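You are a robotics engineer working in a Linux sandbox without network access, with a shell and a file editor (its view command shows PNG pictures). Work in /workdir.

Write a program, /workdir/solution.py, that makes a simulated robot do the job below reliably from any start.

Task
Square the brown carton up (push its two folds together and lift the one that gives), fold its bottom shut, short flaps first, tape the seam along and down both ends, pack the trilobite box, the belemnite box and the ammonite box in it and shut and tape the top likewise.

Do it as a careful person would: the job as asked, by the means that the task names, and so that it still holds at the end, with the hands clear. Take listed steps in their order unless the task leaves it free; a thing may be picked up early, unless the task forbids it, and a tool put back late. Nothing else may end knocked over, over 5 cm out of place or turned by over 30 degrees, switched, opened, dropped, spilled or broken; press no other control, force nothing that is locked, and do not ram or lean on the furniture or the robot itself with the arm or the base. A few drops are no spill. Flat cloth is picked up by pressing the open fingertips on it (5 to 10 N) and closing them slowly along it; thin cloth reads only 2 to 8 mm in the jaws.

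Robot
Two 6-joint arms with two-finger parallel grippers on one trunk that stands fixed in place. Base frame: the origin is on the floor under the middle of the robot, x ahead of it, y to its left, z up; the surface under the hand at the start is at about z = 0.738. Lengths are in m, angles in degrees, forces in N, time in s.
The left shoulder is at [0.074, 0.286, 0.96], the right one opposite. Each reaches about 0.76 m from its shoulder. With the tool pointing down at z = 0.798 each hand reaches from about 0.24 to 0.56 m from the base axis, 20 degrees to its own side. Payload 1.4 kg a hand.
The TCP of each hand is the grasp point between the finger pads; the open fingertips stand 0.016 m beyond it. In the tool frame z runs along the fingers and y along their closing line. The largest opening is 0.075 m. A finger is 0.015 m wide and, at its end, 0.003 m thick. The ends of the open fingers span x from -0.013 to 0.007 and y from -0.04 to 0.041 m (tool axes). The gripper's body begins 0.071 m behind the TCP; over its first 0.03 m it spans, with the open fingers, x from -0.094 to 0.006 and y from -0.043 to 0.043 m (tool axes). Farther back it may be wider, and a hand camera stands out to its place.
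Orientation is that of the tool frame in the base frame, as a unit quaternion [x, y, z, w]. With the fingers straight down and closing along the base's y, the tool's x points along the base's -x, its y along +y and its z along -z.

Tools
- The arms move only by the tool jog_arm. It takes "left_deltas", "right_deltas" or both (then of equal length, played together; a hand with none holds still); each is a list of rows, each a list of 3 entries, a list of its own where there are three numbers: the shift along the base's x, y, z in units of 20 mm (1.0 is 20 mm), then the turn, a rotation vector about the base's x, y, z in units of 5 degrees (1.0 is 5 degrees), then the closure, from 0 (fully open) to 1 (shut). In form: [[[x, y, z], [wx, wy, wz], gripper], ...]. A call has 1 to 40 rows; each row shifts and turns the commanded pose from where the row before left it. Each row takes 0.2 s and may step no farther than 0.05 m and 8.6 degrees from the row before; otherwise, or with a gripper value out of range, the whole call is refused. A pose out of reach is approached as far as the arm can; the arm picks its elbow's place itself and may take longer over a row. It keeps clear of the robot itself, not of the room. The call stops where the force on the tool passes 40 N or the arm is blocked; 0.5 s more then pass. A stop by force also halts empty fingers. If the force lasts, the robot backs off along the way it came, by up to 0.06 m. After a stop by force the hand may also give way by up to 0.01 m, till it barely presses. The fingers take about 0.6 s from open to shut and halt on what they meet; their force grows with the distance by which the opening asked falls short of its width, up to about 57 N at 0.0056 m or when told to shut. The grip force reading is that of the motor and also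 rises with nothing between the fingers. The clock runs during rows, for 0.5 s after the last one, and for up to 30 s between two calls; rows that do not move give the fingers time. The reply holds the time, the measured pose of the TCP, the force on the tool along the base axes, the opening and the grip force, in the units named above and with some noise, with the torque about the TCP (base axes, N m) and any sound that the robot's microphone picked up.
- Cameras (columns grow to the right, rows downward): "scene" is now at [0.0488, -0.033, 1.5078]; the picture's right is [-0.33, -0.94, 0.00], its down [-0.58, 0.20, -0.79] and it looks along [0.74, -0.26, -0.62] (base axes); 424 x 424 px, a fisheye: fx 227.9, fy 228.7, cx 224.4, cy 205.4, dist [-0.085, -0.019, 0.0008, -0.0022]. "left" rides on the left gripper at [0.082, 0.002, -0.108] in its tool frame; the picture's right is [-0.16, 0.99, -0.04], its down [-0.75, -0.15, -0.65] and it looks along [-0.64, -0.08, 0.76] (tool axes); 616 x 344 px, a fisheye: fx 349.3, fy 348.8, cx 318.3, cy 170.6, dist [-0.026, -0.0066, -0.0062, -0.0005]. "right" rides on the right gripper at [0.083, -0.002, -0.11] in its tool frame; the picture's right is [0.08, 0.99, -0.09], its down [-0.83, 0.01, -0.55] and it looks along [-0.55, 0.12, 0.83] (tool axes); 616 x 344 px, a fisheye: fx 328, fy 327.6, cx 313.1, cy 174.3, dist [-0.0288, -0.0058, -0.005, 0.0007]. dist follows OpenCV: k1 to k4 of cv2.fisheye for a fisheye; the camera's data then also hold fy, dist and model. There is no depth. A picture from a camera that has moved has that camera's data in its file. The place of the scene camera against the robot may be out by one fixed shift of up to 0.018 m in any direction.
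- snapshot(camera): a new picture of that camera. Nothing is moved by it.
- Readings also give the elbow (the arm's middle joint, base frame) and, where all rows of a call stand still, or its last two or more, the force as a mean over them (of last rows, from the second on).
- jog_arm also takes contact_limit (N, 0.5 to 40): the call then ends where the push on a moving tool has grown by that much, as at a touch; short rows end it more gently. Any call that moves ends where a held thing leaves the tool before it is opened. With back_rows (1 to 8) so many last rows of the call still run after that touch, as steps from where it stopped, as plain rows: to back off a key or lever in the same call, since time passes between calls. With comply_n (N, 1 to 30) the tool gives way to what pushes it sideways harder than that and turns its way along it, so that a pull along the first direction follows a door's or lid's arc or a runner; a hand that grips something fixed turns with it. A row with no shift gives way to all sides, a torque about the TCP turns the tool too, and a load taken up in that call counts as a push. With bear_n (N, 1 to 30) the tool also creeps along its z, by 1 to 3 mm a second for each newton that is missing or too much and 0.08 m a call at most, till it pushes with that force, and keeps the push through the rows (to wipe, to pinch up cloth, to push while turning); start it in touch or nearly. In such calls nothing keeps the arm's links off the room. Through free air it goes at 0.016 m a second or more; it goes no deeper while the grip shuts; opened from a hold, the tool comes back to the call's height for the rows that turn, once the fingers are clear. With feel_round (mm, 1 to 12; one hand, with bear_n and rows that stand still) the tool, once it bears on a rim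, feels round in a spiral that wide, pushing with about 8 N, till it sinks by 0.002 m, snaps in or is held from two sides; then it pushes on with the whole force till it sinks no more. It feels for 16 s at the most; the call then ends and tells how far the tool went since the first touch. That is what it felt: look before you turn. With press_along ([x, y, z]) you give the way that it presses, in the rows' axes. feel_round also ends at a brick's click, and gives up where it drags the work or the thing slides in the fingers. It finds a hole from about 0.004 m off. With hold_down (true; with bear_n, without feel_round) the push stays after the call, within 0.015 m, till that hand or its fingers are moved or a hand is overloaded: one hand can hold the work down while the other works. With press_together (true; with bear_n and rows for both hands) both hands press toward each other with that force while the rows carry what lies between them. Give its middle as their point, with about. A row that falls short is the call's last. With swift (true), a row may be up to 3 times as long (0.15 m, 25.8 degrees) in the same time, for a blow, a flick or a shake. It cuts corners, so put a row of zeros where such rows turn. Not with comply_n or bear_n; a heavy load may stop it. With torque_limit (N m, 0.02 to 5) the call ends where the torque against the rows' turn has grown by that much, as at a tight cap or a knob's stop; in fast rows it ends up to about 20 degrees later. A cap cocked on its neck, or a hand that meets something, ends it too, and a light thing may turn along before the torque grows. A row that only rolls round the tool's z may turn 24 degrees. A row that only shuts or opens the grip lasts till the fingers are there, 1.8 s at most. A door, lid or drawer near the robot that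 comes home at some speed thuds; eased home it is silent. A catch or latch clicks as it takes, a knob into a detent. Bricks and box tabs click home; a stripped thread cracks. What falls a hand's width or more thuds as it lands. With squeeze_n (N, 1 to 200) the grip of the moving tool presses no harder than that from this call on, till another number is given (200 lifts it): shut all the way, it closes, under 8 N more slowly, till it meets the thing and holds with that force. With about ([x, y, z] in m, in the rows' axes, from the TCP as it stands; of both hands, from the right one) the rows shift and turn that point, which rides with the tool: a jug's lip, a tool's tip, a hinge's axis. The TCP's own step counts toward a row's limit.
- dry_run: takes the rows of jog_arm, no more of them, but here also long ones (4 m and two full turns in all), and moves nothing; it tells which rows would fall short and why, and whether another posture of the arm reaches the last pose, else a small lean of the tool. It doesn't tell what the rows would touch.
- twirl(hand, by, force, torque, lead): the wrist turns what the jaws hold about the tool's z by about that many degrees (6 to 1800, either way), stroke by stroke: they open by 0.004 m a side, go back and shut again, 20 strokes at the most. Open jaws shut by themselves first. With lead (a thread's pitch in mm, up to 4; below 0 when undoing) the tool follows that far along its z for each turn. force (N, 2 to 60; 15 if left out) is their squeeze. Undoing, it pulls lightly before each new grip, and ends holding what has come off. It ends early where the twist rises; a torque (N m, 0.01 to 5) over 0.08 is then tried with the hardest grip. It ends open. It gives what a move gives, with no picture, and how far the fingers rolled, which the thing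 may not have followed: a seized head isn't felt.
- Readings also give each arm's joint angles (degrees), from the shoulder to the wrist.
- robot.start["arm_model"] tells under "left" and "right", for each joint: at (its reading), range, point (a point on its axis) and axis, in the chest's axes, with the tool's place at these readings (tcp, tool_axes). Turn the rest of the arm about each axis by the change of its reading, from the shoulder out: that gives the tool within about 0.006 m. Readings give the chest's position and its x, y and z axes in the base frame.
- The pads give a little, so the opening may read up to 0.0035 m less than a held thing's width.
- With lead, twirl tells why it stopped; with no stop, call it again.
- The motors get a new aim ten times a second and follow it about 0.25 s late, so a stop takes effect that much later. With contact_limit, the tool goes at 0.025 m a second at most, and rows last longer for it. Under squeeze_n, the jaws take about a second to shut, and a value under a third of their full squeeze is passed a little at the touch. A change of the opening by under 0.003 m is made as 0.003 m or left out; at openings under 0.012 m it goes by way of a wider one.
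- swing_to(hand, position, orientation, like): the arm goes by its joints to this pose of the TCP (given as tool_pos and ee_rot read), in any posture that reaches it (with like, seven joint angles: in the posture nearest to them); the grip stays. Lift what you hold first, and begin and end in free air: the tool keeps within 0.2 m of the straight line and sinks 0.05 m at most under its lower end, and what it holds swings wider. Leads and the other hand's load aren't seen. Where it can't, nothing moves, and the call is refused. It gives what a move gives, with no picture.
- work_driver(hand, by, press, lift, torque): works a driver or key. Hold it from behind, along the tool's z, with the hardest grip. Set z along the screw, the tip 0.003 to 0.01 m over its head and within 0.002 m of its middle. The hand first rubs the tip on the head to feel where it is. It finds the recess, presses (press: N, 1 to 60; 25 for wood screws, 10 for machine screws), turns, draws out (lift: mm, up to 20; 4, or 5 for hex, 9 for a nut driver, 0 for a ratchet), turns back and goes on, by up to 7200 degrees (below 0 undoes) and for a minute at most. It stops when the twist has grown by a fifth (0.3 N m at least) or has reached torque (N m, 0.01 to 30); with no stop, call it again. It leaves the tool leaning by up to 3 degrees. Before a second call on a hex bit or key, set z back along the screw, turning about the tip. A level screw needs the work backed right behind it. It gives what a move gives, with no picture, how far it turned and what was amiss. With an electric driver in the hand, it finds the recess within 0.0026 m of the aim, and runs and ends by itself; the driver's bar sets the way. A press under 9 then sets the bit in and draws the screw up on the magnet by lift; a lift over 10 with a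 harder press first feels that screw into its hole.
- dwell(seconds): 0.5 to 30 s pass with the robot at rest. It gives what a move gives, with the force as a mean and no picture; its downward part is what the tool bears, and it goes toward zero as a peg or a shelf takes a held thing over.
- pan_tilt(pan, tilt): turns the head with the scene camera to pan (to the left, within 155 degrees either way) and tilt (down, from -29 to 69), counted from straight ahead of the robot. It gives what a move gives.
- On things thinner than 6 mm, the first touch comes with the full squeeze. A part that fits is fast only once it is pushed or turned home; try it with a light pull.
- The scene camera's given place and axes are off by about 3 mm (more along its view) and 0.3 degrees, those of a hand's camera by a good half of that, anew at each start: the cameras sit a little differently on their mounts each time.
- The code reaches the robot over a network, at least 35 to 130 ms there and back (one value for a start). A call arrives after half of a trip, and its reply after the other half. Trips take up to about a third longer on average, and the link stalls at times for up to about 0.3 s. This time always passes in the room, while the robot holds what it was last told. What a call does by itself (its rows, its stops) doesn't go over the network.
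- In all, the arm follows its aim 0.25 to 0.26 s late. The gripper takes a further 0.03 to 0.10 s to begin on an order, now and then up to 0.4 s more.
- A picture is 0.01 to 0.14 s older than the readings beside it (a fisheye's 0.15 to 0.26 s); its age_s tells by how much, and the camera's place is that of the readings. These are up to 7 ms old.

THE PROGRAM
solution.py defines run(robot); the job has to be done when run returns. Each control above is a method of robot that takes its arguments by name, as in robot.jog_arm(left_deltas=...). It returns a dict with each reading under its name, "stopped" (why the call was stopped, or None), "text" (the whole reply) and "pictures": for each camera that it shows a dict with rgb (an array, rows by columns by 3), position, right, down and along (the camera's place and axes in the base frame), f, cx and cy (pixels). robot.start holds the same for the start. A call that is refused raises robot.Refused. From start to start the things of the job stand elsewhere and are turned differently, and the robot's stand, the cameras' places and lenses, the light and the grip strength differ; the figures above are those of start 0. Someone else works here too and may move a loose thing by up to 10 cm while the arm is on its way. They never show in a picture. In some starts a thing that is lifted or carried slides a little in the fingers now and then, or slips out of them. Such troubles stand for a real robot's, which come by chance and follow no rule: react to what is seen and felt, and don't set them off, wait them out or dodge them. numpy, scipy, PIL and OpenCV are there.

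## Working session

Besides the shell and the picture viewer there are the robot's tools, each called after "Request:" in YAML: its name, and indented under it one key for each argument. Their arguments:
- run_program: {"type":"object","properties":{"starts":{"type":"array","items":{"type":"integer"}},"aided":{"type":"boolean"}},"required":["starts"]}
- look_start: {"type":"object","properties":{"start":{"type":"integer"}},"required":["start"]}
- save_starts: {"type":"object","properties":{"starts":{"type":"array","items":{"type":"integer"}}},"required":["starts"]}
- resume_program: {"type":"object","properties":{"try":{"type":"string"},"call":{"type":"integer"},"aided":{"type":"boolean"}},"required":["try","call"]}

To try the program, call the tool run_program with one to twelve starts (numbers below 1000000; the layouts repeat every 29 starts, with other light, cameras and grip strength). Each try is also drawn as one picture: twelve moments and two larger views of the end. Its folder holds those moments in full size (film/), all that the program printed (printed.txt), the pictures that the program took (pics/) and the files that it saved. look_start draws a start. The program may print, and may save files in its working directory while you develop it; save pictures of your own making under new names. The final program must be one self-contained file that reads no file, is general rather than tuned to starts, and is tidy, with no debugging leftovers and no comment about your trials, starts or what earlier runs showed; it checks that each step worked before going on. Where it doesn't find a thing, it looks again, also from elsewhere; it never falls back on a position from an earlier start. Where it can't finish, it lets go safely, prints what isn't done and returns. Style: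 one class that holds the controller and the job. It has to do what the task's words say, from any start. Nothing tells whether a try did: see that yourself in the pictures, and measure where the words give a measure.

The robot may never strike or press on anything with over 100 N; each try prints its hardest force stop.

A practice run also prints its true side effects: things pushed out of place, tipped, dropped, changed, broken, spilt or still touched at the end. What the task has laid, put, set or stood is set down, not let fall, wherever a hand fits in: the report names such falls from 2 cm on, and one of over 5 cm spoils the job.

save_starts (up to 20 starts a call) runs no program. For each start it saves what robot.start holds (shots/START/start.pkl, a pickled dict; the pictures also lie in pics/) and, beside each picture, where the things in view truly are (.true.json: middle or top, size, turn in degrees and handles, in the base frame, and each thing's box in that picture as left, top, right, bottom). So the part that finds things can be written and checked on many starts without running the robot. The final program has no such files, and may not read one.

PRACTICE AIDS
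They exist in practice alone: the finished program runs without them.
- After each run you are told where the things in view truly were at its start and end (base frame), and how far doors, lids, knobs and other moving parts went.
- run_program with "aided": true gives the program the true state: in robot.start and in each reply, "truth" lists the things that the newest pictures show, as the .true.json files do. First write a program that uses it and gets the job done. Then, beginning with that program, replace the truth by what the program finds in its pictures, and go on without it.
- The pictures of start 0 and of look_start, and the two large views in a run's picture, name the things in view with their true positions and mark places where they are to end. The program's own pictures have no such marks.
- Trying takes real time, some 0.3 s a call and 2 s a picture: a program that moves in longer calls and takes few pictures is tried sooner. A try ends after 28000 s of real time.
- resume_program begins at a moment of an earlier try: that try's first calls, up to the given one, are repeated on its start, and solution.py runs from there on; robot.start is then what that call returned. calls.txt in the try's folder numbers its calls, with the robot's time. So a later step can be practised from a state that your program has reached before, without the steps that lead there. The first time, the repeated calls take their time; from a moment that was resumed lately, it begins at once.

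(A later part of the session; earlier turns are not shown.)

Request:
run_program:
  starts: [2034,2047,2053,2054,2055,2056,2057,2058]
  aided: true

```text
start 2034: the program ran to its end; ended at 1052 s after 587 calls; force stops 0; side effects: none; picture: runs/101_start2034/film.png
truly, at the start (base frame, m): brown carton middle [0.479, -0.183, 0.732], turned -72.0 degrees; trilobite box middle [0.557, 0.085, 0.755], turned -36.0 degrees; brown carton inside top [0.442, -0.195, 0.804], turned -72.0 degrees; belemnite box middle [0.585, 0.156, 0.755], turned 132.0 degrees; ammonite box middle [0.5, 0.021, 0.755], turned -113.0 degrees; brown carton left bottom flap middle [0.396, -0.178, 0.739], turned to 0.0 degrees (shut 90.0, open 0.0); brown carton front bottom flap middle [0.402, -0.208, 0.732], turned to 0.0 degrees (shut 90.0, open 0.0); brown carton left wall middle [0.47, -0.154, 0.739], turned to 2.0 degrees (shut 90.0, open 0.0); brown carton left top flap middle [0.544, -0.131, 0.739], turned to 0.0 degrees (shut 90.0, open 0.0); brown carton back bottom flap middle [0.445, -0.341, 0.741], turned to 0.0 degrees (shut 90.0, open 0.0); brown carton front top flap middle [0.557, -0.158, 0.732], turned to 0.0 degrees (shut 90.0, open 0.0); brown carton back wall middle [0.522, -0.316, 0.741], turned to 178.0 degrees (shut 90.0, open 0.0); brown carton back top flap middle [0.6, -0.291, 0.741], turned to 0.0 degrees (shut 90.0, open 0.0); loan board middle [0.55, 0.093, 0.736], turned -25.0 degrees
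truly, at the end (base frame, m): brown carton middle [0.569, -0.196, 0.778], turned -85.0 degrees; trilobite box middle [0.506, -0.145, 0.755], turned 8.0 degrees; ammonite box middle [0.513, -0.206, 0.751], turned 7.0 degrees; brown carton left top flap middle [0.493, -0.14, 0.82], turned to 90.0 degrees (shut 90.0, open 0.0); brown carton front top flap middle [0.534, -0.199, 0.823], turned to 90.3 degrees (shut 90.0, open 0.0); brown carton back top flap middle [0.462, -0.212, 0.823], turned to 90.3 degrees (shut 90.0, open 0.0); brown carton left wall middle [0.488, -0.104, 0.778], turned to 87.4 degrees (shut 90.0, open 0.0); red tape gun middle [0.576, -0.561, 0.759], turned 15.0 degrees; brown carton back wall middle [0.427, -0.216, 0.778], turned to 92.6 degrees (shut 90.0, open 0.0); brown carton right top flap middle [0.503, -0.272, 0.82], turned to 90.0 degrees (shut 90.0, open 0.0); brown carton left bottom flap middle [0.493, -0.14, 0.736], turned to 89.7 degrees (shut 90.0, open 0.0); brown carton front bottom flap middle [0.534, -0.199, 0.732], turned to 90.0 degrees (shut 90.0, open 0.0); brown carton back bottom flap middle [0.462, -0.212, 0.732], turned to 90.0 degrees (shut 90.0, open 0.0); brown carton right wall middle [0.508, -0.307, 0.778], turned to 87.4 degrees (shut 90.0, open 0.0); loan board middle [0.551, 0.093, 0.736], turned -25.0 degrees; polishing cloth middle [0.704, -0.824, 0.758], its own corners [[0.688, -0.811, 0.731], [0.733, -0.915, 0.739], [0.723, -0.763, 0.783], [0.717, -0.705, 0.731]], 19% lying open
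truly, parts that move: brown carton left bottom flap turns from 90 (shut) to 0 (open) degrees: 0 at the start, 0 to 110.2 on the way, 89.7 at the end; brown carton front bottom flap turns from 90 (shut) to 0 (open) degrees: 0 at the start, -0.6 to 90.4 on the way, 90 at the end; brown carton left wall turns from 90 (shut) to 0 (open) degrees: 2 at the start, 2 to 135 on the way, 87.4 at the end; brown carton left top flap turns from 90 (shut) to 0 (open) degrees: 0 at the start, 0 to 109.7 on the way, 90 at the end; brown carton back bottom flap turns from 90 (shut) to 0 (open) degrees: 0 at the start, -11.3 to 90.4 on the way, 90 at the end; brown carton front top flap turns from 90 (shut) to 0 (open) degrees: 0 at the start, -4.7 to 90.4 on the way, 90.3 at the end; brown carton back wall turns from 90 (shut) to 0 (open) degrees: 178 at the start, 45 to 178 on the way, 92.6 at the end; brown carton back top flap turns from 90 (shut) to 0 (open) degrees: 0 at the start, 0 to 90.4 on the way, 90.3 at the end

start 2047: the program ran to its end; ended at 921 s after 504 calls; force stops 0; side effects: none; picture: runs/101_start2047/film.png
truly, at the start (base frame, m): brown carton middle [0.4, -0.171, 0.749], turned -100.0 degrees; trilobite box middle [0.297, 0.035, 0.773], turned 91.0 degrees; brown carton inside top [0.361, -0.163, 0.821], turned -100.0 degrees; belemnite box middle [0.461, 0.043, 0.773], turned -99.0 degrees; ammonite box middle [0.377, 0.035, 0.773], turned 169.0 degrees; brown carton front bottom flap middle [0.32, -0.156, 0.749], turned to 0.0 degrees (shut 90.0, open 0.0); brown carton left bottom flap middle [0.329, -0.127, 0.755], turned to 0.0 degrees (shut 90.0, open 0.0); brown carton left wall middle [0.405, -0.141, 0.755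], turned to 2.0 degrees (shut 90.0, open 0.0); brown carton back bottom flap middle [0.295, -0.294, 0.758], turned to 0.0 degrees (shut 90.0, open 0.0); brown carton back wall middle [0.375, -0.308, 0.758], turned to 178.0 degrees (shut 90.0, open 0.0); brown carton left top flap middle [0.481, -0.155, 0.755], turned to 0.0 degrees (shut 90.0, open 0.0); brown carton front top flap middle [0.48, -0.185, 0.749], turned to 0.0 degrees (shut 90.0, open 0.0); brown carton back top flap middle [0.455, -0.323, 0.758], turned to 0.0 degrees (shut 90.0, open 0.0); loan board middle [0.377, 0.035, 0.753], turned 90.0 degrees; carton leaflet middle [0.721, -0.25, 0.88], turned -82.0 degrees; red tape gun middle [0.407, -0.552, 0.776], turned -6.0 degrees
truly, at the end (base frame, m): trilobite box middle [0.466, -0.147, 0.773], turned -174.0 degrees; belemnite box middle [0.488, -0.271, 0.773], turned 5.0 degrees; ammonite box middle [0.473, -0.21, 0.769], turned 6.0 degrees; brown carton front top flap middle [0.492, -0.202, 0.84], turned to 90.3 degrees (shut 90.0, open 0.0); brown carton back top flap middle [0.42, -0.214, 0.84], turned to 90.3 degrees (shut 90.0, open 0.0); brown carton left wall middle [0.444, -0.107, 0.795], turned to 88.3 degrees (shut 90.0, open 0.0); red tape gun middle [0.409, -0.554, 0.776], turned -5.0 degrees; brown carton right top flap middle [0.462, -0.274, 0.837], turned to 90.0 degrees (shut 90.0, open 0.0); brown carton back wall middle [0.385, -0.218, 0.795], turned to 91.7 degrees (shut 90.0, open 0.0); brown carton left bottom flap middle [0.45, -0.142, 0.753], turned to 89.7 degrees (shut 90.0, open 0.0); brown carton back bottom flap middle [0.42, -0.214, 0.749], turned to 90.0 degrees (shut 90.0, open 0.0); brown carton right wall middle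 [0.467, -0.309, 0.795], turned to 88.3 degrees (shut 90.0, open 0.0); brown carton right bottom flap middle [0.462, -0.274, 0.753], turned to 89.7 degrees (shut 90.0, open 0.0); loan board middle [0.377, 0.035, 0.753], turned 90.0 degrees; carton leaflet middle [0.721, -0.25, 0.88], turned -82.0 degrees; polishing cloth middle [0.545, -0.822, 0.775], its own corners [[0.529, -0.808, 0.748], [0.57, -0.914, 0.756], [0.567, -0.762, 0.8], [0.563, -0.703, 0.748]], 19% lying open
truly, parts that move: brown carton front bottom flap turns from 90 (shut) to 0 (open) degrees: 0 at the start, 0 to 90.4 on the way, 90 at the end; brown carton left bottom flap turns from 90 (shut) to 0 (open) degrees: 0 at the start, 0 to 113.6 on the way, 89.7 at the end; brown carton left wall turns from 90 (shut) to 0 (open) degrees: 2 at the start, 2 to 135 on the way, 88.3 at the end; brown carton back bottom flap turns from 90 (shut) to 0 (open) degrees: 0 at the start, -5.4 to 90.4 on the way, 90 at the end; brown carton back wall turns from 90 (shut) to 0 (open) degrees: 178 at the start, 45 to 178 on the way, 91.7 at the end; brown carton left top flap turns from 90 (shut) to 0 (open) degrees: 0 at the start, 0 to 111.7 on the way, 90 at the end; brown carton front top flap turns from 90 (shut) to 0 (open) degrees: 0 at the start, -2 to 90.3 on the way, 90.3 at the end; brown carton back top flap turns from 90 (shut) to 0 (open) degrees: 0 at the start, -7.1 to 90.4 on the way, 90.3 at the end

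start 2053: the program ran to its end; ended at 81 s after 41 calls; force stops 0; side effects: none; picture: runs/101_start2053/film.png
truly, at the start (base frame, m): brown carton middle [0.433, -0.101, 0.736], turned -107.0 degrees; trilobite box middle [0.517, 0.255, 0.761], turned -25.0 degrees; brown carton inside top [0.395, -0.089, 0.807], turned -107.0 degrees; belemnite box middle [0.493, 0.19, 0.761], turned 155.0 degrees; ammonite box middle [0.427, 0.114, 0.761], turned -37.0 degrees; brown carton left bottom flap middle [0.368, -0.05, 0.742], turned to 0.0 degrees (shut 90.0, open 0.0); brown carton front bottom flap middle [0.356, -0.077, 0.736], turned to 0.0 degrees (shut 90.0, open 0.0); loan board middle [0.479, 0.193, 0.74], turned -29.0 degrees; brown carton back bottom flap middle [0.315, -0.211, 0.745], turned to 0.0 degrees (shut 90.0, open 0.0); brown carton left wall middle [0.442, -0.072, 0.742], turned to 2.0 degrees (shut 90.0, open 0.0); brown carton back wall middle [0.393, -0.235, 0.745], turned to 178.0 degrees (shut 90.0, open 0.0); brown carton left top flap middle [0.516, -0.094, 0.742], turned to 0.0 degrees (shut 90.0, open 0.0); brown carton front top flap middle [0.511, -0.124, 0.736], turned to 0.0 degrees (shut 90.0, open 0.0); brown carton back top flap middle [0.471, -0.258, 0.745], turned to 0.0 degrees (shut 90.0, open 0.0)
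truly, at the end (base frame, m): trilobite box middle [0.517, 0.255, 0.761], turned -25.0 degrees; brown carton inside top [0.395, -0.089, 0.807], turned -107.0 degrees; belemnite box middle [0.493, 0.19, 0.761], turned 155.0 degrees; ammonite box middle [0.427, 0.114, 0.761], turned -37.0 degrees; red tape gun middle [0.394, -0.518, 0.763], turned 0.0 degrees; brown carton right bottom flap middle [0.31, -0.241, 0.738], turned to -0.0 degrees (shut 90.0, open 0.0); brown carton right wall middle [0.384, -0.264, 0.738], turned to 2.0 degrees (shut 90.0, open 0.0); brown carton back bottom flap middle [0.315, -0.211, 0.745], turned to 0.0 degrees (shut 90.0, open 0.0); brown carton back wall middle [0.393, -0.235, 0.745], turned to 178.0 degrees (shut 90.0, open 0.0); brown carton right top flap middle [0.459, -0.286, 0.738], turned to -0.0 degrees (shut 90.0, open 0.0); brown carton back top flap middle [0.471, -0.258, 0.745], turned to 0.0 degrees (shut 90.0, open 0.0); loan board middle [0.479, 0.193, 0.74], turned -29.0 degrees
truly, parts that move: brown carton left bottom flap turns from 90 (shut) to 0 (open) degrees: 0 at the start, 0 to 0 on the way, 0 at the end; brown carton front bottom flap turns from 90 (shut) to 0 (open) degrees: 0 at the start, 0 to 0 on the way, 0 at the end; brown carton back bottom flap turns from 90 (shut) to 0 (open) degrees: 0 at the start, 0 to 0 on the way, 0 at the end; brown carton left wall turns from 90 (shut) to 0 (open) degrees: 2 at the start, 2 to 2 on the way, 2 at the end; brown carton back wall turns from 90 (shut) to 0 (open) degrees: 178 at the start, 178 to 178 on the way, 178 at the end; brown carton left top flap turns from 90 (shut) to 0 (open) degrees: 0 at the start, 0 to 0 on the way, 0 at the end; brown carton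 front top flap turns from 90 (shut) to 0 (open) degrees: 0 at the start, 0 to 0 on the way, 0 at the end; brown carton back top flap turns from 90 (shut) to 0 (open) degrees: 0 at the start, 0 to 0 on the way, 0 at the end

start 2054: the program ran to its end; ended at 912 s after 518 calls; force stops 0; side effects: none; picture: runs/101_start2054/film.png
truly, at the start (base frame, m): brown carton middle [0.377, -0.115, 0.732], turned -84.0 degrees; trilobite box middle [0.298, 0.067, 0.756], turned 34.0 degrees; brown carton inside top [0.338, -0.12, 0.803], turned -84.0 degrees; belemnite box middle [0.371, 0.117, 0.756], turned -65.0 degrees; ammonite box middle [0.439, 0.177, 0.756], turned 133.0 degrees; loan board middle [0.357, 0.12, 0.736], turned 123.0 degrees; brown carton left bottom flap middle [0.297, -0.094, 0.738], turned to 0.0 degrees (shut 90.0, open 0.0); brown carton front bottom flap middle [0.296, -0.124, 0.732], turned to 0.0 degrees (shut 90.0, open 0.0); brown carton left wall middle [0.374, -0.085, 0.738], turned to 2.0 degrees (shut 90.0, open 0.0); brown carton back bottom flap middle [0.311, -0.263, 0.741], turned to 0.0 degrees (shut 90.0, open 0.0); brown carton back wall middle [0.392, -0.255, 0.741], turned to 178.0 degrees (shut 90.0, open 0.0); brown carton left top flap middle [0.451, -0.077, 0.738], turned to 0.0 degrees (shut 90.0, open 0.0); brown carton front top flap middle [0.458, -0.107, 0.732], turned to 0.0 degrees (shut 90.0, open 0.0); brown carton back top flap middle [0.473, -0.246, 0.741], turned to 0.0 degrees (shut 90.0, open 0.0); carton leaflet middle [0.707, -0.127, 0.863], turned -80.0 degrees
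truly, at the end (base frame, m): brown carton middle [0.526, -0.183, 0.777], turned -82.0 degrees; ammonite box middle [0.471, -0.196, 0.752], turned 8.0 degrees; brown carton left top flap middle [0.448, -0.13, 0.819], turned to 90.0 degrees (shut 90.0, open 0.0); brown carton front top flap middle [0.491, -0.188, 0.823], turned to 90.3 degrees (shut 90.0, open 0.0); brown carton back top flap middle [0.42, -0.203, 0.823], turned to 90.3 degrees (shut 90.0, open 0.0); brown carton left wall middle [0.442, -0.095, 0.777], turned to 87.9 degrees (shut 90.0, open 0.0); red tape gun middle [0.453, -0.498, 0.759], turned -14.0 degrees; brown carton right top flap middle [0.463, -0.261, 0.819], turned to 90.0 degrees (shut 90.0, open 0.0); brown carton back wall middle [0.385, -0.208, 0.777], turned to 92.1 degrees (shut 90.0, open 0.0); brown carton right wall middle [0.469, -0.296, 0.777], turned to 87.9 degrees (shut 90.0, open 0.0); carton leaflet middle [0.707, -0.127, 0.863], turned -80.0 degrees; loan board middle [0.357, 0.12, 0.736], turned 123.0 degrees; polishing cloth middle [0.586, -0.766, 0.757], its own corners [[0.569, -0.753, 0.731], [0.616, -0.856, 0.738], [0.603, -0.705, 0.782], [0.596, -0.647, 0.731]], 19% lying open
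truly, parts that move: brown carton left bottom flap turns from 90 (shut) to 0 (open) degrees: 0 at the start, 0 to 111.3 on the way, 89.7 at the end; brown carton front bottom flap turns from 90 (shut) to 0 (open) degrees: 0 at the start, 0 to 90.4 on the way, 90 at the end; brown carton left wall turns from 90 (shut) to 0 (open) degrees: 2 at the start, 2 to 135 on the way, 87.9 at the end; brown carton back bottom flap turns from 90 (shut) to 0 (open) degrees: 0 at the start, -6.1 to 90.4 on the way, 90 at the end; brown carton back wall turns from 90 (shut) to 0 (open) degrees: 178 at the start, 45 to 178 on the way, 92.1 at the end; brown carton left top flap turns from 90 (shut) to 0 (open) degrees: 0 at the start, 0 to 112.1 on the way, 90 at the end; brown carton front top flap turns from 90 (shut) to 0 (open) degrees: 0 at the start, -3.3 to 90.4 on the way, 90.3 at the end; brown carton back top flap turns from 90 (shut) to 0 (open) degrees: 0 at the start, -7.3 to 90.4 on the way, 90.3 at the end

start 2055: the program ran to its end; ended at 911 s after 524 calls; force stops 0; side effects: none; picture: runs/101_start2055/film.png
truly, at the start (base frame, m): brown carton middle [0.38, -0.15, 0.74], turned -74.0 degrees; trilobite box middle [0.382, 0.031, 0.766], turned 11.0 degrees; brown carton inside top [0.342, -0.161, 0.811], turned -74.0 degrees; belemnite box middle [0.353, 0.096, 0.766], turned -2.0 degrees; ammonite box middle [0.329, 0.193, 0.766], turned 33.0 degrees; brown carton left wall middle [0.371, -0.121, 0.746], turned to 2.0 degrees (shut 90.0, open 0.0); brown carton left bottom flap middle [0.297, -0.142, 0.746], turned to 0.0 degrees (shut 90.0, open 0.0); brown carton front bottom flap middle [0.302, -0.172, 0.74], turned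 to 0.0 degrees (shut 90.0, open 0.0); brown carton left top flap middle [0.446, -0.099, 0.746], turned to 0.0 degrees (shut 90.0, open 0.0); brown carton front top flap middle [0.458, -0.127, 0.74], turned to 0.0 degrees (shut 90.0, open 0.0); brown carton back wall middle [0.419, -0.284, 0.749], turned to 178.0 degrees (shut 90.0, open 0.0); brown carton back bottom flap middle [0.341, -0.307, 0.749], turned to 0.0 degrees (shut 90.0, open 0.0); brown carton back top flap middle [0.497, -0.261, 0.749], turned to 0.0 degrees (shut 90.0, open 0.0); loan board middle [0.357, 0.112, 0.744], turned -158.0 degrees; carton leaflet middle [0.711, -0.285, 0.871], turned -84.0 degrees; red tape gun middle [0.364, -0.517, 0.767], turned -9.0 degrees
truly, at the end (base frame, m): brown carton middle [0.526, -0.182, 0.785], turned -79.0 degrees; trilobite box middle [0.463, -0.135, 0.765], turned -164.0 degrees; ammonite box middle [0.48, -0.197, 0.761], turned -167.0 degrees; brown carton front top flap middle [0.491, -0.189, 0.831], turned to 90.3 degrees (shut 90.0, open 0.0); brown carton back top flap middle [0.421, -0.209, 0.831], turned to 90.3 degrees (shut 90.0, open 0.0); brown carton left wall middle [0.437, -0.099, 0.785], turned to 87.2 degrees (shut 90.0, open 0.0); red tape gun middle [0.364, -0.518, 0.767], turned -8.0 degrees; brown carton right top flap middle [0.467, -0.264, 0.827], turned to 90.0 degrees (shut 90.0, open 0.0); brown carton back wall middle [0.386, -0.215, 0.785], turned to 92.8 degrees (shut 90.0, open 0.0); brown carton right wall middle [0.475, -0.299, 0.785], turned to 87.2 degrees (shut 90.0, open 0.0); loan board middle [0.357, 0.112, 0.744], turned -158.0 degrees; carton leaflet middle [0.711, -0.285, 0.871], turned -84.0 degrees; polishing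 cloth middle [0.482, -0.796, 0.765], its own corners [[0.467, -0.78, 0.739], [0.5, -0.889, 0.746], [0.507, -0.737, 0.79], [0.508, -0.679, 0.739]], 19% lying open
truly, parts that move: brown carton left wall turns from 90 (shut) to 0 (open) degrees: 2 at the start, 2 to 135 on the way, 87.2 at the end; brown carton left bottom flap turns from 90 (shut) to 0 (open) degrees: 0 at the start, 0 to 114.1 on the way, 89.7 at the end; brown carton front bottom flap turns from 90 (shut) to 0 (open) degrees: 0 at the start, -1.4 to 90.4 on the way, 90 at the end; brown carton left top flap turns from 90 (shut) to 0 (open) degrees: 0 at the start, 0 to 111.9 on the way, 90 at the end; brown carton front top flap turns from 90 (shut) to 0 (open) degrees: 0 at the start, -2.7 to 90.4 on the way, 90.3 at the end; brown carton back wall turns from 90 (shut) to 0 (open) degrees: 178 at the start, 45 to 178 on the way, 92.8 at the end; brown carton back bottom flap turns from 90 (shut) to 0 (open) degrees: 0 at the start, -6.6 to 90.4 on the way, 90 at the end; brown carton back top flap turns from 90 (shut) to 0 (open) degrees: 0 at the start, 0 to 90.4 on the way, 90.3 at the end

start 2056: the program ran to its end; ended at 211 s after 99 calls; force stops 0; side effects: none; picture: runs/101_start2056/film.png
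truly, at the start (base frame, m): trilobite box middle [0.536, 0.016, 0.755], turned -36.0 degrees; brown carton inside top [0.452, -0.162, 0.804], turned -105.0 degrees; belemnite box middle [0.363, 0.049, 0.755], turned 148.0 degrees; ammonite box middle [0.458, 0.051, 0.755], turned 79.0 degrees; brown carton front bottom flap middle [0.412, -0.151, 0.733], turned to 0.0 degrees (shut 90.0, open 0.0); brown carton back bottom flap middle [0.375, -0.286, 0.741], turned to 0.0 degrees (shut 90.0, open 0.0); brown carton left bottom flap middle [0.423, -0.123, 0.739], turned to 0.0 degrees (shut 90.0, open 0.0); brown carton right bottom flap middle [0.371, -0.316, 0.735], turned to -0.0 degrees (shut 90.0, open 0.0); loan board middle [0.451, 0.044, 0.736], turned -109.0 degrees; brown carton back wall middle [0.453, -0.307, 0.741], turned to 178.0 degrees (shut 90.0, open 0.0); brown carton left wall middle [0.498, -0.143, 0.739], turned to 2.0 degrees (shut 90.0, open 0.0); brown carton left top flap middle [0.573, -0.163, 0.739], turned to 0.0 degrees (shut 90.0, open 0.0); brown carton front top flap middle [0.569, -0.193, 0.733], turned to 0.0 degrees (shut 90.0, open 0.0); brown carton back top flap middle [0.532, -0.329, 0.741], turned to 0.0 degrees (shut 90.0, open 0.0)
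truly, at the end (base frame, m): brown carton middle [0.371, -0.271, 0.847], turned -60.0 degrees; trilobite box middle [0.536, 0.016, 0.755], turned -36.0 degrees; brown carton inside top [0.433, -0.235, 0.887], turned -60.0 degrees; belemnite box middle [0.363, 0.049, 0.755], turned 148.0 degrees; ammonite box middle [0.458, 0.051, 0.755], turned 79.0 degrees; brown carton left bottom flap middle [0.379, -0.141, 0.925], turned to 1.4 degrees (shut 90.0, open 0.0); brown carton left wall middle [0.378, -0.14, 0.847], turned to 96.0 degrees (shut 90.0, open 0.0); brown carton front bottom flap middle [0.37, -0.271, 0.929], turned to -0.3 degrees (shut 90.0, open 0.0); brown carton back bottom flap middle [0.487, -0.187, 0.929], turned to 1.4 degrees (shut 90.0, open 0.0); brown carton back wall middle [0.487, -0.187, 0.847], turned to 84.0 degrees (shut 90.0, open 0.0); brown carton left top flap middle [0.379, -0.141, 0.77], turned to 1.1 degrees (shut 90.0, open 0.0); brown carton right bottom flap middle [0.479, -0.317, 0.925], turned to 1.0 degrees (shut 90.0, open 0.0); brown carton front top flap middle [0.371, -0.27, 0.766], turned to 0.7 degrees (shut 90.0, open 0.0); brown carton right wall middle [0.48, -0.317, 0.847], turned to 96.0 degrees (shut 90.0, open 0.0); brown carton back top flap middle [0.487, -0.187, 0.766], turned to 0.3 degrees (shut 90.0, open 0.0); brown carton right top flap middle [0.479, -0.317, 0.77], turned to 0.0 degrees (shut 90.0, open 0.0)
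truly, parts that move: brown carton front bottom flap turns from 90 (shut) to 0 (open) degrees: 0 at the start, -0.3 to 0.3 on the way, -0.3 at the end; brown carton back bottom flap turns from 90 (shut) to 0 (open) degrees: 0 at the start, -5.1 to 1.5 on the way, 1.4 at the end; brown carton left bottom flap turns from 90 (shut) to 0 (open) degrees: 0 at the start, -1.8 to 2.3 on the way, 1.4 at the end; brown carton right bottom flap turns from 90 (shut) to 0 (open) degrees: -0 at the start, -0 to 8.6 on the way, 1 at the end; brown carton back wall turns from 90 (shut) to 0 (open) degrees: 178 at the start, 45 to 178 on the way, 84 at the end; brown carton left wall turns from 90 (shut) to 0 (open) degrees: 2 at the start, 2 to 135 on the way, 96 at the end; brown carton left top flap turns from 90 (shut) to 0 (open) degrees: 0 at the start, 0 to 4.6 on the way, 1.1 at the end; brown carton front top flap turns from 90 (shut) to 0 (open) degrees: 0 at the start, 0 to 2.5 on the way, 0.7 at the end

start 2057: the program ran to its end; ended at 953 s after 516 calls; force stops 0; side effects: none; picture: runs/101_start2057/film.png
truly, at the start (base frame, m): brown carton middle [0.38, -0.174, 0.732], turned -71.0 degrees; trilobite box middle [0.425, 0.197, 0.755], turned -160.0 degrees; brown carton inside top [0.343, -0.187, 0.804], turned -71.0 degrees; belemnite box middle [0.382, 0.258, 0.755], turned -151.0 degrees; ammonite box middle [0.44, 0.122, 0.755], turned 38.0 degrees; brown carton left wall middle [0.37, -0.146, 0.738], turned to 2.0 degrees (shut 90.0, open 0.0); brown carton left bottom flap middle [0.297, -0.172, 0.738], turned to 0.0 degrees (shut 90.0, open 0.0); brown carton front bottom flap middle [0.303, -0.201, 0.732], turned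 to 0.0 degrees (shut 90.0, open 0.0); brown carton left top flap middle [0.443, -0.12, 0.738], turned to 0.0 degrees (shut 90.0, open 0.0); brown carton front top flap middle [0.457, -0.147, 0.732], turned to 0.0 degrees (shut 90.0, open 0.0); brown carton back wall middle [0.427, -0.306, 0.741], turned to 178.0 degrees (shut 90.0, open 0.0); brown carton back bottom flap middle [0.35, -0.333, 0.741], turned to 0.0 degrees (shut 90.0, open 0.0); brown carton back top flap middle [0.503, -0.279, 0.741], turned to 0.0 degrees (shut 90.0, open 0.0); loan board middle [0.419, 0.191, 0.736], turned 23.0 degrees; red tape gun middle [0.416, -0.493, 0.759], turned -10.0 degrees; carton leaflet middle [0.781, -0.241, 0.863], turned -114.0 degrees
truly, at the end (base frame, m): brown carton middle [0.529, -0.186, 0.778], turned -85.0 degrees; ammonite box middle [0.468, -0.195, 0.751], turned 6.0 degrees; brown carton front top flap middle [0.494, -0.189, 0.823], turned to 90.3 degrees (shut 90.0, open 0.0); brown carton back top flap middle [0.422, -0.201, 0.823], turned to 90.3 degrees (shut 90.0, open 0.0); brown carton left wall middle [0.449, -0.093, 0.778], turned to 87.3 degrees (shut 90.0, open 0.0); red tape gun middle [0.419, -0.493, 0.759], turned -11.0 degrees; brown carton right top flap middle [0.462, -0.261, 0.819], turned to 90.0 degrees (shut 90.0, open 0.0); brown carton back wall middle [0.387, -0.204, 0.778], turned to 92.7 degrees (shut 90.0, open 0.0); brown carton right wall middle [0.467, -0.296, 0.778], turned to 87.3 degrees (shut 90.0, open 0.0); polishing cloth middle [0.537, -0.726, 0.758], its own corners [[0.523, -0.711, 0.731], [0.553, -0.82, 0.738], [0.565, -0.669, 0.783], [0.568, -0.61, 0.731]], 19% lying open; carton leaflet middle [0.781,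 -0.241, 0.863], turned -114.0 degrees; loan board middle [0.419, 0.191, 0.736], turned 23.0 degrees
truly, parts that move: brown carton left wall turns from 90 (shut) to 0 (open) degrees: 2 at the start, 2 to 135 on the way, 87.3 at the end; brown carton left bottom flap turns from 90 (shut) to 0 (open) degrees: 0 at the start, 0 to 112.1 on the way, 89.7 at the end; brown carton front bottom flap turns from 90 (shut) to 0 (open) degrees: 0 at the start, 0 to 90.4 on the way, 90 at the end; brown carton left top flap turns from 90 (shut) to 0 (open) degrees: 0 at the start, 0 to 114.2 on the way, 90 at the end; brown carton front top flap turns from 90 (shut) to 0 (open) degrees: 0 at the start, -3.5 to 90.4 on the way, 90.3 at the end; brown carton back wall turns from 90 (shut) to 0 (open) degrees: 178 at the start, 45 to 178 on the way, 92.7 at the end; brown carton back bottom flap turns from 90 (shut) to 0 (open) degrees: 0 at the start, -8.9 to 90.4 on the way, 90 at the end; brown carton back top flap turns from 90 (shut) to 0 (open) degrees: 0 at the start, -9 to 90.4 on the way, 90.3 at the end

start 2058: the program ran to its end; ended at 964 s after 538 calls; force stops 0; side effects: none; picture: runs/101_start2058/film.png
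truly, at the start (base frame, m): brown carton middle [0.383, -0.05, 0.739], turned -50.0 degrees; trilobite box middle [0.386, 0.209, 0.762], turned -123.0 degrees; brown carton inside top [0.353, -0.075, 0.811], turned -50.0 degrees; belemnite box middle [0.456, 0.185, 0.762], turned -121.0 degrees; ammonite box middle [0.313, 0.25, 0.762], turned -118.0 degrees; brown carton left bottom flap middle [0.305, -0.077, 0.746], turned to 0.0 degrees (shut 90.0, open 0.0); brown carton front bottom flap middle [0.321, -0.102, 0.739], turned to 0.0 degrees (shut 90.0, open 0.0); brown carton left wall middle [0.364, -0.027, 0.746], turned to 2.0 degrees (shut 90.0, open 0.0); brown carton back bottom flap middle [0.412, -0.209, 0.748], turned to 0.0 degrees (shut 90.0, open 0.0); brown carton left top flap middle [0.422, 0.024, 0.746], turned to 0.0 degrees (shut 90.0, open 0.0); brown carton front top flap middle [0.445, 0.003, 0.739], turned to 0.0 degrees (shut 90.0, open 0.0); brown carton back wall middle [0.474, -0.156, 0.748], turned to 178.0 degrees (shut 90.0, open 0.0); loan board middle [0.39, 0.222, 0.743], turned -119.0 degrees; brown carton back top flap middle [0.536, -0.103, 0.748], turned to 0.0 degrees (shut 90.0, open 0.0); carton leaflet middle [0.726, -0.079, 0.87], turned -85.0 degrees; red tape gun middle [0.423, -0.478, 0.767], turned 7.0 degrees
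truly, at the end (base frame, m): ammonite box middle [0.471, -0.198, 0.758], turned -171.0 degrees; brown carton front top flap middle [0.49, -0.19, 0.831], turned to 90.3 degrees (shut 90.0, open 0.0); brown carton back top flap middle [0.42, -0.207, 0.831], turned to 90.3 degrees (shut 90.0, open 0.0); brown carton left wall middle [0.438, -0.098, 0.785], turned to 87.3 degrees (shut 90.0, open 0.0); red tape gun middle [0.425, -0.48, 0.767], turned 8.0 degrees; brown carton right top flap middle [0.464, -0.264, 0.827], turned to 90.0 degrees (shut 90.0, open 0.0); brown carton back wall middle [0.384, -0.213, 0.785], turned to 92.7 degrees (shut 90.0, open 0.0); brown carton right wall middle [0.471, -0.299, 0.785], turned to 87.3 degrees (shut 90.0, open 0.0); polishing cloth middle [0.5, -0.713, 0.765], its own corners [[0.485, -0.698, 0.739], [0.519, -0.806, 0.746], [0.525, -0.654, 0.79], [0.525, -0.596, 0.739]], 19% lying open; carton leaflet middle [0.726, -0.079, 0.87], turned -85.0 degrees; loan board middle [0.391, 0.222, 0.743], turned -119.0 degrees
truly, parts that move: brown carton left bottom flap turns from 90 (shut) to 0 (open) degrees: 0 at the start, 0 to 109.7 on the way, 89.7 at the end; brown carton front bottom flap turns from 90 (shut) to 0 (open) degrees: 0 at the start, 0 to 90.4 on the way, 90 at the end; brown carton left wall turns from 90 (shut) to 0 (open) degrees: 2 at the start, 2 to 135 on the way, 87.3 at the end; brown carton back bottom flap turns from 90 (shut) to 0 (open) degrees: 0 at the start, -9.9 to 90.4 on the way, 90 at the end; brown carton left top flap turns from 90 (shut) to 0 (open) degrees: 0 at the start, 0 to 115.6 on the way, 90 at the end; brown carton front top flap turns from 90 (shut) to 0 (open) degrees: 0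 at the start, -2.5 to 90.4 on the way, 90.3 at the end; brown carton back wall turns from 90 (shut) to 0 (open) degrees: 178 at the start, 45 to 178 on the way, 92.7 at the end; brown carton back top flap turns from 90 (shut) to 0 (open) degrees: 0 at the start, -8.2 to 90.4 on the way, 90.3 at the end
```

```bash
cd /workdir && dev/sum 101; dev/lr 101_start2053 0 60 | tail -30
```

```text
101_start2034 L4 t1050 [30 76 88 136 270 279 280 324 361 417 465 569 DONE] err [4. 1.] flanks=13 stands=1 picks=13
    189:seen mv85 q0.96 err[7,1]-2; 208:take_gun<tape_end STOP  row 5 (right hand): the held thing left the tool; the commanded ; 389:jaws<pick_up STOP  row 4 (right hand): the held thing left the tool; the commanded 
101_start2047 L17 t919 [30 73 85 133 233 242 254 279 314 338 386 485 DONE] err [4. 2.] flanks=9 picks=10
    44:jaws<let_go reach; 225:jaws<let_go reach; 418:jaws<let_go reach; 477:jaws<let_go reach; 499:jaws<let_go reach
101_start2053 L23 t81 [30] err 
    TROUBLE the tape gun isn't to be seen
101_start2054 L24 t910 [30 72 84 132 229 238 250 273 311 350 398 500 DONE] err [4. 0.] flanks=9 picks=11
    173:seen mv32 q0.94 err[4,2]-0; 445:seen mv34 q0.91 err[6,0]1
101_start2055 L25 t909 [30 80 92 145 244 253 254 282 320 361 409 505 DONE] err [2. 0.] flanks=11 stands=1 picks=12
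    192:seen mv32 q0.94 err[10,-2]-3; tape17/0.32; 450:seen mv22 q0.87 err[16,-8]-1; 455:seen mv42 q0.85 err[17,-10]-11; 519:jaws<let_go reach
101_start2056 L26 t210 [30 72] err [4. 5.] flanks=2 stands=3 3is_openF=1
    82:seen mv40 q0.88 err[46,3]-5; 88:seen mv72 q0.91 err[52,10]-4; TROUBLE the arm's way is blocked
101_start2057 L27 t951 [30 71 83 131 224 233 245 283 320 356 404 498 DONE] err [5. 2.] flanks=9 picks=12
    172:seen mv33 q0.92 err[8,1]-1
101_start2058 L28 t963 [30 76 88 136 233 242 254 295 334 375 423 520 DONE] err [4. 3.] flanks=10 picks=12
    183:seen mv59 q0.96 err[8,2]-2; 466:seen mv27 q0.93 err[5,3]-0
10 t19 travel<survey l [261,-66,927] e[-4,-2,-2] w75 
13 t25 travel<survey l [401,-82,890] e[-3,1,0] w75 
16 t32 travel<rest l [282,456,992] e[1,2,2] w75 C=[nan]
17 t36 travel<survey r [297,-192,857] e[-5,2,-5] w75 C=[491,-191,740]
20 t40 travel<survey r [398,-149,909] e[-1,1,1] w75 
23 t46 travel<survey r [291,-291,926] e[-1,1,1] w75 
 # 25 right C=[413,-168,740]
26 t51 travel<survey r [368,-119,894] e[-2,3,-5] w75 
 # 28 right C=[491,-191,740]
29 t58 travel<rest r [282,-457,992] e[0,-2,2] w75 C=[nan]
== 1 choosing a spot call 30
! choose_spot [450,-200,735,10] 0.5s
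== 2 squaring the carton up call 30
! flat_place [440,-190,735,-15] 1.1s
! plan_carry ([-62,-18,-5,-8,0,180] [203,-604,735,-350] 0.72) 
31 t65 travel<check_gun r [205,-552,840] e[-3,2,-3] w68 
 note hub [0.288,-0.5,0.735,-164.2] 0.26996785
34 t70 travel<rest r [107,-564,990] e[0,1,0] w68 
 seen [414,-166] -17 moved 2 q0.98 err[nan]nan
 note gun [0.223,-0.56,0.735,183] 0.5376278 1
36 t73 travel<rest r [-10,-560,991] e[0,1,1] w68 
 seen [414,-166] -16 moved 0 q0.98 err[nan]nan
 note gun [0.219,-0.56,0.735,183] 0.54173267 1
38 t78 travel<rest r [325,-344,990] e[-1,3,0] w68 C=[413,-168,740]
 seen [415,-166] -16 moved 1 q0.98 err[2,2]nan
 note gun [0.35,-0.559,0.735,358] 0.45495147 -1
40 t81 travel<rest r [253,-488,987] e[2,3,-3] w68 C=[nan]
 seen [414,-166] -16 moved 1 q0.98 err[nan]nan
 note gun [0.218,-0.528,0.735,185] 0.5250048 -1
TROUBLE the tape gun isn't to be seen
```

```bash
cd /workdir && cat src/n_look.py
```

```text
    # ------------------------------------------------------------------ sight

    def look(self, camera="scene"):
        if camera in SIDE:
            self.call("dwell", seconds=0.6)
        return self.prepare(camera, self.call("snapshot", camera=camera)["pictures"][camera])

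    def prepare(self, camera, picture):
        """A view from where the camera truly is, in which the arms are marked."""
        view = dict(view_of(picture), camera=camera)
        if camera == "scene":
            view["mount"] = view["position"]
        else:
            p, axes = np.array(self.reading[camera + "_tool_pos"]), from_quaternion(self.reading[camera + "_ee_rot"])
            view["mount"], view["joints"] = ((view["position"] - p) @ axes, axes.T @ view["axes"]), self.joints(camera)
        self.set_camera(view)
        clear = 1 - silhouette(view, [(STAND[0] + y * Y, STAND[1], STAND[2] * [1, 0.1, 1])
                                      for y in np.arange(-0.42, 0.43, 0.07) if camera == "scene"])
        for hand in SIDE:
            centres, radii = self.balls(hand, *self.pose(hand), self.width(hand))
            limbs = np.linspace(centres[-1], [centres[-5], shoulder(hand) - 0.06 * Z], 12).reshape(-1, 3)
            centres, radii = np.vstack([centres, limbs]), np.r_[radii, [0.038] * 24] + (0.005 if hand == camera else 0.012)
            ahead = (centres - view["position"]) @ view["axes"]
            for pixel, radius, q in zip(project(view, centres), radii, ahead):
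                if q[2] > radius:
                    cv2.circle(clear, (int(pixel[0]), int(pixel[1])), int(view["focus"][0] * radius / np.linalg.norm(q)) + 1, 0, -1)
        view["clear"] = clear * (cv2.blur(view["rgb"].max(-1), (5, 5)) > 14)
        classify(view, self.table, self.brown, self.green)
        return view

    def set_camera(self, view):
        if view["camera"] == "scene":
            view["position"] = view["mount"] + self.sight
        else:
            p, axes = self.true_pose(view["camera"], view["joints"])
            view["position"], view["axes"] = p + axes @ (view["mount"][0] + self.bracket[view["camera"]]), axes @ view["mount"][1]
        return view

    def places(self, step=0.02, turns=range(0, 360, 15), near=None, reach=0.13):
        """Places to search: all over the table, or near one."""
        low, high = ([0.2, -0.85], [0.72, 0.42]) if near is None else (near[:2] - reach, near[:2] + reach)
        return grid(np.arange(low[0], high[0], step), np.arange(low[1], high[1], step), [self.table], turns)

    def table_top(self, view):
        """A map of how far the felt reaches, also under the things."""
        felt = sample(view["felt"] * view["clear"], project(view, MAP + self.table * Z)) > 0.5
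        felt = cv2.medianBlur(felt.astype(np.uint8), 13)
        return cv2.fillConvexPoly(felt, cv2.convexHull(cv2.findNonZero(felt)), 1)

    def spot_flat(self, view):
        """The place of the flat carton's middle, and how well it matches."""
        places = self.places(0.02, range(-60, 120, 8))
        places = places[on_map(self.table_top(view), places) > 0.5]
        place, score = home_in(view, [(view["card"], grid(np.linspace(-0.1, 0.1, 4), np.linspace(-0.155, 0.155, 5), [0.01])),
                                      (view["card"], border(0.104, 0.158, 0.01)), (view["felt"], border(0.134, 0.188))], places)
        return trace(view, place, 0.024), score

    def spot_gun(self, view):
        """The place under the middle of the lying gun, and how well it matches."""
        thing, lift = np.max([view["card"], view["red"], view["glare"], (1 - view["felt"]) / 2], 0), GUN_HEIGHT * Z
        handle = HANDLE + lift + grid(np.linspace(-0.052, 0.045, 6), [0], [0.008])
        around = np.vstack([handle[:5] + 0.034 * Y, handle[:5] - 0.034 * Y, handle[:1] - 0.03 * X, ring(ROLL + lift, 0.09)[[2, 3, 7, 8]]])
        place, score = home_in(view, [(spread(view["red"], 3), handle), (thing, ring(ROLL + lift, 0.046)), (1 - thing, around)],
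                               self.places(0.015, range(-180, 180, 10)))
        fitted = fit(view, (2 * thing - 1) * view["clear"], lambda p: gun_shape(p, 1), place, [0.004, 0.004, 0, 2])[0]
        return (fitted if np.linalg.norm(fitted[:2] - place[:2]) < 0.025 else place), score

    def spot_stray_gun(self, view, faces):
        """The same for a gun that rests in one of these ways where bare felt was seen before; and in which."""
        others = silhouette(view, sum((self.obstacles.get(name, []) for name in ("carton", *self.boxes)), []))
        free = self.bare * view["clear"] * (1 - spread(others, 9))
        thing = np.max([view["card"], view["red"], view["glare"], ramp(view["tint"][..., 0], 0.2, 0.6) * (1 - view["felt"])], 0)
        weights = np.minimum(2 * thing - 1, free) * view["clear"]
        middle = ground(view, cv2.minMaxLoc(cv2.GaussianBlur((view["card"] + thing) * free, (0, 0), 8))[3], self.table + 0.04)
        guesses = []
        for face in faces:
            for way in range(0, 360, 45):
                place, score = fit(view, weights, lambda p: gun_shape(p, face, GUN + PLATE),
                                   np.r_[(middle - rot("z", way) @ RESTS[face][0] @ ROLL)[:2], self.table, way], [0.016, 0.016, 0, 16])
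                guesses.append((place, score + cv2.mean(view["red"] * free, silhouette(view, gun_shape(place, face, GUN[:1])))[0] / 10, face))
        place, score, face = max(guesses, key=lambda guess: guess[1])
        return place, score / 2 + cv2.mean(weights / 2 + view["card"] * free / 3, silhouette(view, gun_shape(place, face)))[0], face

    def spot_hub(self, view):
        """The gun on its proper face in a view from close by, by its red handle and its red hub."""
        handle, hub = HANDLE + grid(np.linspace(-0.02, 0.055, 5), [0], [GUN_HEIGHT + 0.014]), ROLL + (GUN_HEIGHT + 0.026) * Z
        red = np.maximum(view["red"], view["glare"])
        place, score = home_in(view, [(red, handle), (red, ring(hub, 0.027)), (1 - view["red"], ring(hub, 0.047)),
                                      (1 - red, np.vstack([handle[:4] + 0.022 * Y, handle[:4] - 0.022 * Y, ring(hub, 0.066)]))],
                               self.places(0.008, self.gun[3] + np.arange(-25, 26, 5), self.gun, 0.05))
        return fit(view, (red + view["red"] / 2 - 0.75) * view["clear"], lambda p: gun_shape(p, 1, RED_PARTS), place, [0.002, 0.002, 0, 1])[0], score

    def spot_leaflet(self, view):
        across, felt = np.linspace(-0.195, 0.195, 9), view["felt"]
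        others = spread(silhouette(view, self.obstacles["carton"] + self.obstacles["gun"] + self.obstacles["board"]), 3)
        return home_in(dict(view, clear=view["clear"] * (1 - others)),
                       [(1 - felt, grid([0.005], across, [0.008])), (1 - felt, grid([0.03], across, [0.09])),
                        (felt, grid([-0.009], across, [0])), (felt, grid([-0.02, 0, 0.02], [-0.235, 0.235], [0]))],
                       grid(np.arange(0.44, 0.86, 0.007), np.arange(-0.55, 0.2, 0.025), [self.table], range(-36, 37, 4)))

    def spot_board(self, view):
        lids = np.array(list(self.boxes.values()))[:, :2]
        start = np.r_[lids.mean(0), self.table, heading(np.linalg.svd(lids - lids.mean(0))[2][1])]
        others = silhouette(view, sum((self.obstacles[name] for name in ("carton", *self.boxes)), []))
        return home_in(dict(view, clear=view["clear"] * (1 - others)),
                       [(1 - view["felt"], border(0.055, 0.133, 0.01)), (view["felt"], border(0.074, 0.152))],
                       self.places(0.006, start[3] + np.arange(-15, 16, 3), start, 0.02))[0]

    def spot_clutter(self, view):
        """Boxes around what else lies there with felt all round it."""
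        known = spread(silhouette(view, sum((self.obstacles[name] for name in ("carton", "gun", "leaflet", "board", *self.boxes)), [])), 11)
        other = sample((1 - view["felt"]) * view["clear"] * (1 - known), project(view, MAP + (self.table + 0.02) * Z)) > 0.6
        other = cv2.morphologyEx(cv2.medianBlur(other * self.table_top(view), 5), cv2.MORPH_OPEN, np.ones((9, 9)))
        boxes = []
        for contour in cv2.findContours(other.T.copy(), cv2.RETR_EXTERNAL, cv2.CHAIN_APPROX_NONE)[0]:
            middle, size, turn = cv2.minAreaRect(contour)
            place, half = np.r_[MAP[0, 0, :2] + np.array(middle) * CELL, self.table + 0.02, turn], np.array(size) * CELL / 2
            if sample(view["felt"], project(view, at(place, border(*half + 0.015)))).mean() > 0.7 and half.max() < 0.2:
                boxes += placed(place, [(TCP, np.eye(3), np.r_[half, 0.02])])
        return boxes

    def spot_boxes(self, view, centre, reach, step):
        """The places of the lids at this height and their labels' lengths, by the boxes' names."""
        found = {}
        for place, length, tint in labels(view, centre, reach, step):
            likeness = {name: tint @ unit(colour) for name, colour in SPECIMENS.items()}
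            name = max(likeness, key=likeness.get)
            if likeness[name] > max(0.45 * np.linalg.norm(SPECIMENS[name]), 0.7 * np.linalg.norm(tint), found.get(name, [0])[0]):
                found[name] = likeness[name], place, length
        return {name: value[1:] for name, value in found.items()}

    def vantages(self, hand, target, count):
        """Poses, as unlike as may be, from which a hand's camera overlooks a target."""
        for steep, near in ((0.72, 0.32), (0.64, 0.35), (0.56, 0.38), (0.48, 0.44), (0.4, 0.55)):
            stances = np.vstack([STANCES[STANCES @ GAZE @ Z < -steep]] * 2)
            poses = target - stances @ CAMERA - stances @ GAZE * np.repeat([near, near + 0.09], len(stances) // 2)[:, None]
            q = inverse(hand, poses, stances)
            able = np.nonzero((joint_margin(q) > 10) & (np.abs(q[:, [0, 5]]).max(1) < 65))[0]
            if len(able) > 40:
                break
        ease = self.ease(hand, poses[able] - 0.03 * Z, stances[able], TCP, (), opening=OPENING)
        able = able[ease > ease.max() - 0.1]
        unlike = np.linalg.norm((q[able, None] - q[able]) * [1, 1, 1, 1, 1, 0.3], axis=-1)
        picks = [unlike.sum(1).argmax()]
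        while len(picks) < count:
            picks.append(unlike[picks].min(0).argmax())
        return [(poses[i], stances[i]) for i in sorted(able[picks], key=lambda i: q[i, 4])]

    def calibrate(self, views, place):
        """Find the errors of both arms and of the scene camera from their views of the flat carton; False if too few show it."""
        spreads = np.r_[0.02, 0.02, 0.01, 3, [0.008] * 3, ([0.8, 0.7, 0.7, 4, 1.2, 2] + [0.002] * 3 + [0.0013] * 3) * 2]

        def misfit(guess):
            values, misfits = guess * spreads, [guess]
            self.carton, self.sight = place + values[:4], values[4:7]
            for hand, own in zip(SIDE, values[7:].reshape(2, 12)):
                home = shoulder(hand) + 0.25 * X
                self.offset[hand], self.shift[hand], self.bracket[hand] = own[:6], TCP, own[9:]
                self.shift[hand] = own[6:9] + home - self.true_pose(hand, inverse(hand, home, DOWN))[0]
            for view, position, axes, firmness in fixes:
                self.set_camera(view)
                off = at(self.carton - [0, 0, 0, place[3]], position - place[:3]) - view["position"]
                misfits.append(firmness @ np.r_[off * 1000, turn_of(rot("z", values[3]) @ axes @ view["axes"].T)])
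            return np.concatenate(misfits)

        guess = np.zeros(len(spreads))
        for reach in (0.064, 0.024):
            fixes = [(view, resect(self.set_camera(view), place, trace(view, place + (guess * spreads)[:4], reach))) for view in views]
            fixes = [(view, *fix) for view, fix in fixes if fix]
            guess = least_squares(misfit, guess, loss="soft_l1", f_scale=2.5, max_nfev=8, ftol=1e-3).x
        fair = np.abs(misfit(guess)[len(guess):]).reshape(-1, 6).max(1) < 6
        cameras = [fix[0]["camera"] for fix, fits in zip(fixes, fair) if fits]
        self.table, self.aim = self.carton[2], {hand: (*self.pose(hand), TCP, TIP) for hand in SIDE}
        return "scene" in cameras and min(map(cameras.count, SIDE)) > 2

    def take_stock(self, view):
        """Note where the things and the free felt are; False if something isn't seen."""
        place, score = self.spot_flat(view)
        gun, gun_score = self.spot_gun(view)
        boxes = self.spot_boxes(view, np.array([0.45, 0.0, self.table + BOARD_HEIGHT + BOX_HEIGHT]), 0.45, 0.0015)
        if score < 0 or gun_score < 0.4 or len(boxes) < len(SPECIMENS):
            return False
        red, self.light, blue = np.median(sample(view["tint"], project(view, at(place, border(0.08, 0.12)))), 0)
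        self.brown, self.green = red - blue, view["green"]
        classify(view, self.table, self.brown, self.green)
        self.set_carton(place)
        self.set_gun(gun, 1)
        for name, (lid, _) in boxes.items():
            self.set_box(name, lid)
        self.obstacles.update(table=placed([0, 0, self.table, 0], TABLE), board=placed(self.spot_board(view), BOARD))
        self.obstacles["leaflet"] = placed(self.spot_leaflet(view)[0], LEAFLET)
        self.obstacles["clutter"] = self.spot_clutter(view)
        movable = spread(silhouette(view, self.obstacles["carton"] + self.obstacles["gun"]
                                    + placed(gun, [([0.11, -0.03, 0.03], np.eye(3), [0.045, 0.03, 0.03])])), 7)
        self.backdrop = spread((view["card"] > 0.3) * (1 - movable), 7)
        pixels = np.indices(movable.shape)[::-1].transpose(1, 2, 0)
        fixed = (view["felt"] < 0.2) * view["clear"] * (1 - movable) + (on_map(self.table_top(view), ground(view, pixels, self.table)) < 1)
        self.bare = 1 - spread(cv2.medianBlur((fixed > 0).astype(np.uint8), 3), 3)
        felt = sample(np.maximum(view["felt"] * view["clear"], movable), project(view, MAP + self.table * Z)) > 0.2
        felt = cv2.medianBlur(felt.astype(np.uint8), 5)
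        self.felt = (cv2.distanceTransform(felt, cv2.DIST_L2, 5) - cv2.distanceTransform(1 - felt, cv2.DIST_L2, 5)) * CELL
        return True

    def survey(self):
        """Find the things, and tie both arms and the scene camera to the flat carton."""
        for more, (pan, tilt) in enumerate(((-20, 58), (-10, 62), (-30, 54), (-15, 50))):
            self.rest(*SIDE, out=80 + 4 * more)
            self.call("pan_tilt", pan=pan, tilt=tilt)
            views = [self.look()]
            if not self.take_stock(views[0]):
                continue
            place = self.carton
            for hand in SIDE:
                for pose in self.vantages(hand, place[:3], 4 + more):
                    self.travel({hand: pose}, TCP)
                    views.append(self.look(hand))
                self.rest(hand)
            if any(self.calibrate(views, place - [0, 0, 0, turn]) for turn in (0, 180)):
                place = self.carton
                if self.take_stock(views[0]):
                    return self.set_carton(place)
        raise Trouble("the carton, the boxes and the tape gun were not all found")

    def set_carton(self, place, **changes):
        self.carton, self.form = np.array(place, float), self.form._replace(**changes)
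        self.obstacles["carton"] = placed(self.carton, carton_shape(self.form))

    def set_gun(self, place, face):
        self.gun, self.face, self.obstacles["gun"] = place, face, gun_shape(place, face)

    def set_box(self, name, place):
        self.boxes[name], self.obstacles[name] = place, placed(place, BOX)

    def match(self, view, place, form):
        """The place and form, near these, in which the carton fits the card in a scene view, and how well."""
        others = sum((self.obstacles.get(name, []) for name in ("gun", "board", *self.boxes)), [])
        weights = np.minimum(2 * view["card"] - 1, 1 - self.backdrop) * view["clear"] * (1 - spread(silhouette(view, others), 5))
        found = np.r_[place, form.skew]
        for _ in range(4):
            before = found
            found, quality = fit(view, weights, lambda p: placed(p, carton_shape(form._replace(skew=p[4]))), before,
                                 [0.008, 0.008, 0, 4, 8 * shears(form)])
            if apart(found - before) < 0.01:
                break
        return found[:4], form._replace(skew=found[4]), quality

    def track(self, view=None, **changes):
        """Look where the carton is, with these changes to its form; return how far that is from where it was thought to be."""
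        before = self.carton
        self.set_carton(before, **changes)
        place, form, quality = self.match(view or self.look(), before, self.form)
        if quality > 0.45:
            self.set_carton(place, skew=form.skew)
        return apart(self.carton - before)

    def is_open(self, view):
        """Whether one looks into the standing carton, which is darker inside than card that faces up."""
        mouth = at(self.carton, grid([-0.03, 0, 0.03], np.linspace(-0.08, 0.08, 9), [self.form.rim + FLAP]))
        return np.median(sample(view["tint"], project(view, mouth))) < self.light - 0.45

    def stripe(self, view, line):
        """How much the carton differs in tint from the card on either side, at those points of a line that are in view."""
        pixels = project(view, at(self.carton, line + grid([-0.006, 0.006, -0.048, -0.04, 0.04, 0.048], [0], [0])[:, None]))
        middle, *sides = sample(cv2.blur(view["tint"], (3, 3)), pixels).reshape(3, 2, -1, 3).mean(1)
        seen = sample(view["clear"], pixels).reshape(3, 2, -1).min(1) > 0.5
        return np.where(seen[1:], np.linalg.norm(middle - sides, axis=-1), np.inf).min(0)[seen[0] & seen[1:].any(0)]

    def room(self, places, outline, *skip):
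        """How far an outline at these places stays from the other things, and how far within the felt."""
        points = at_all(places, outline)
        boxes = [box for name, own in self.obstacles.items() if name not in ("table", *skip) for box in own]
        outer, inner = (np.array([box_distance(points, (centre, axes, half * [1, 1, k])) for centre, axes, half in boxes]) for k in (1, 20))
        return np.where(outer < 0, inner, outer).min((0, 2)), on_map(self.felt + 1, points).min(1) - 1
```

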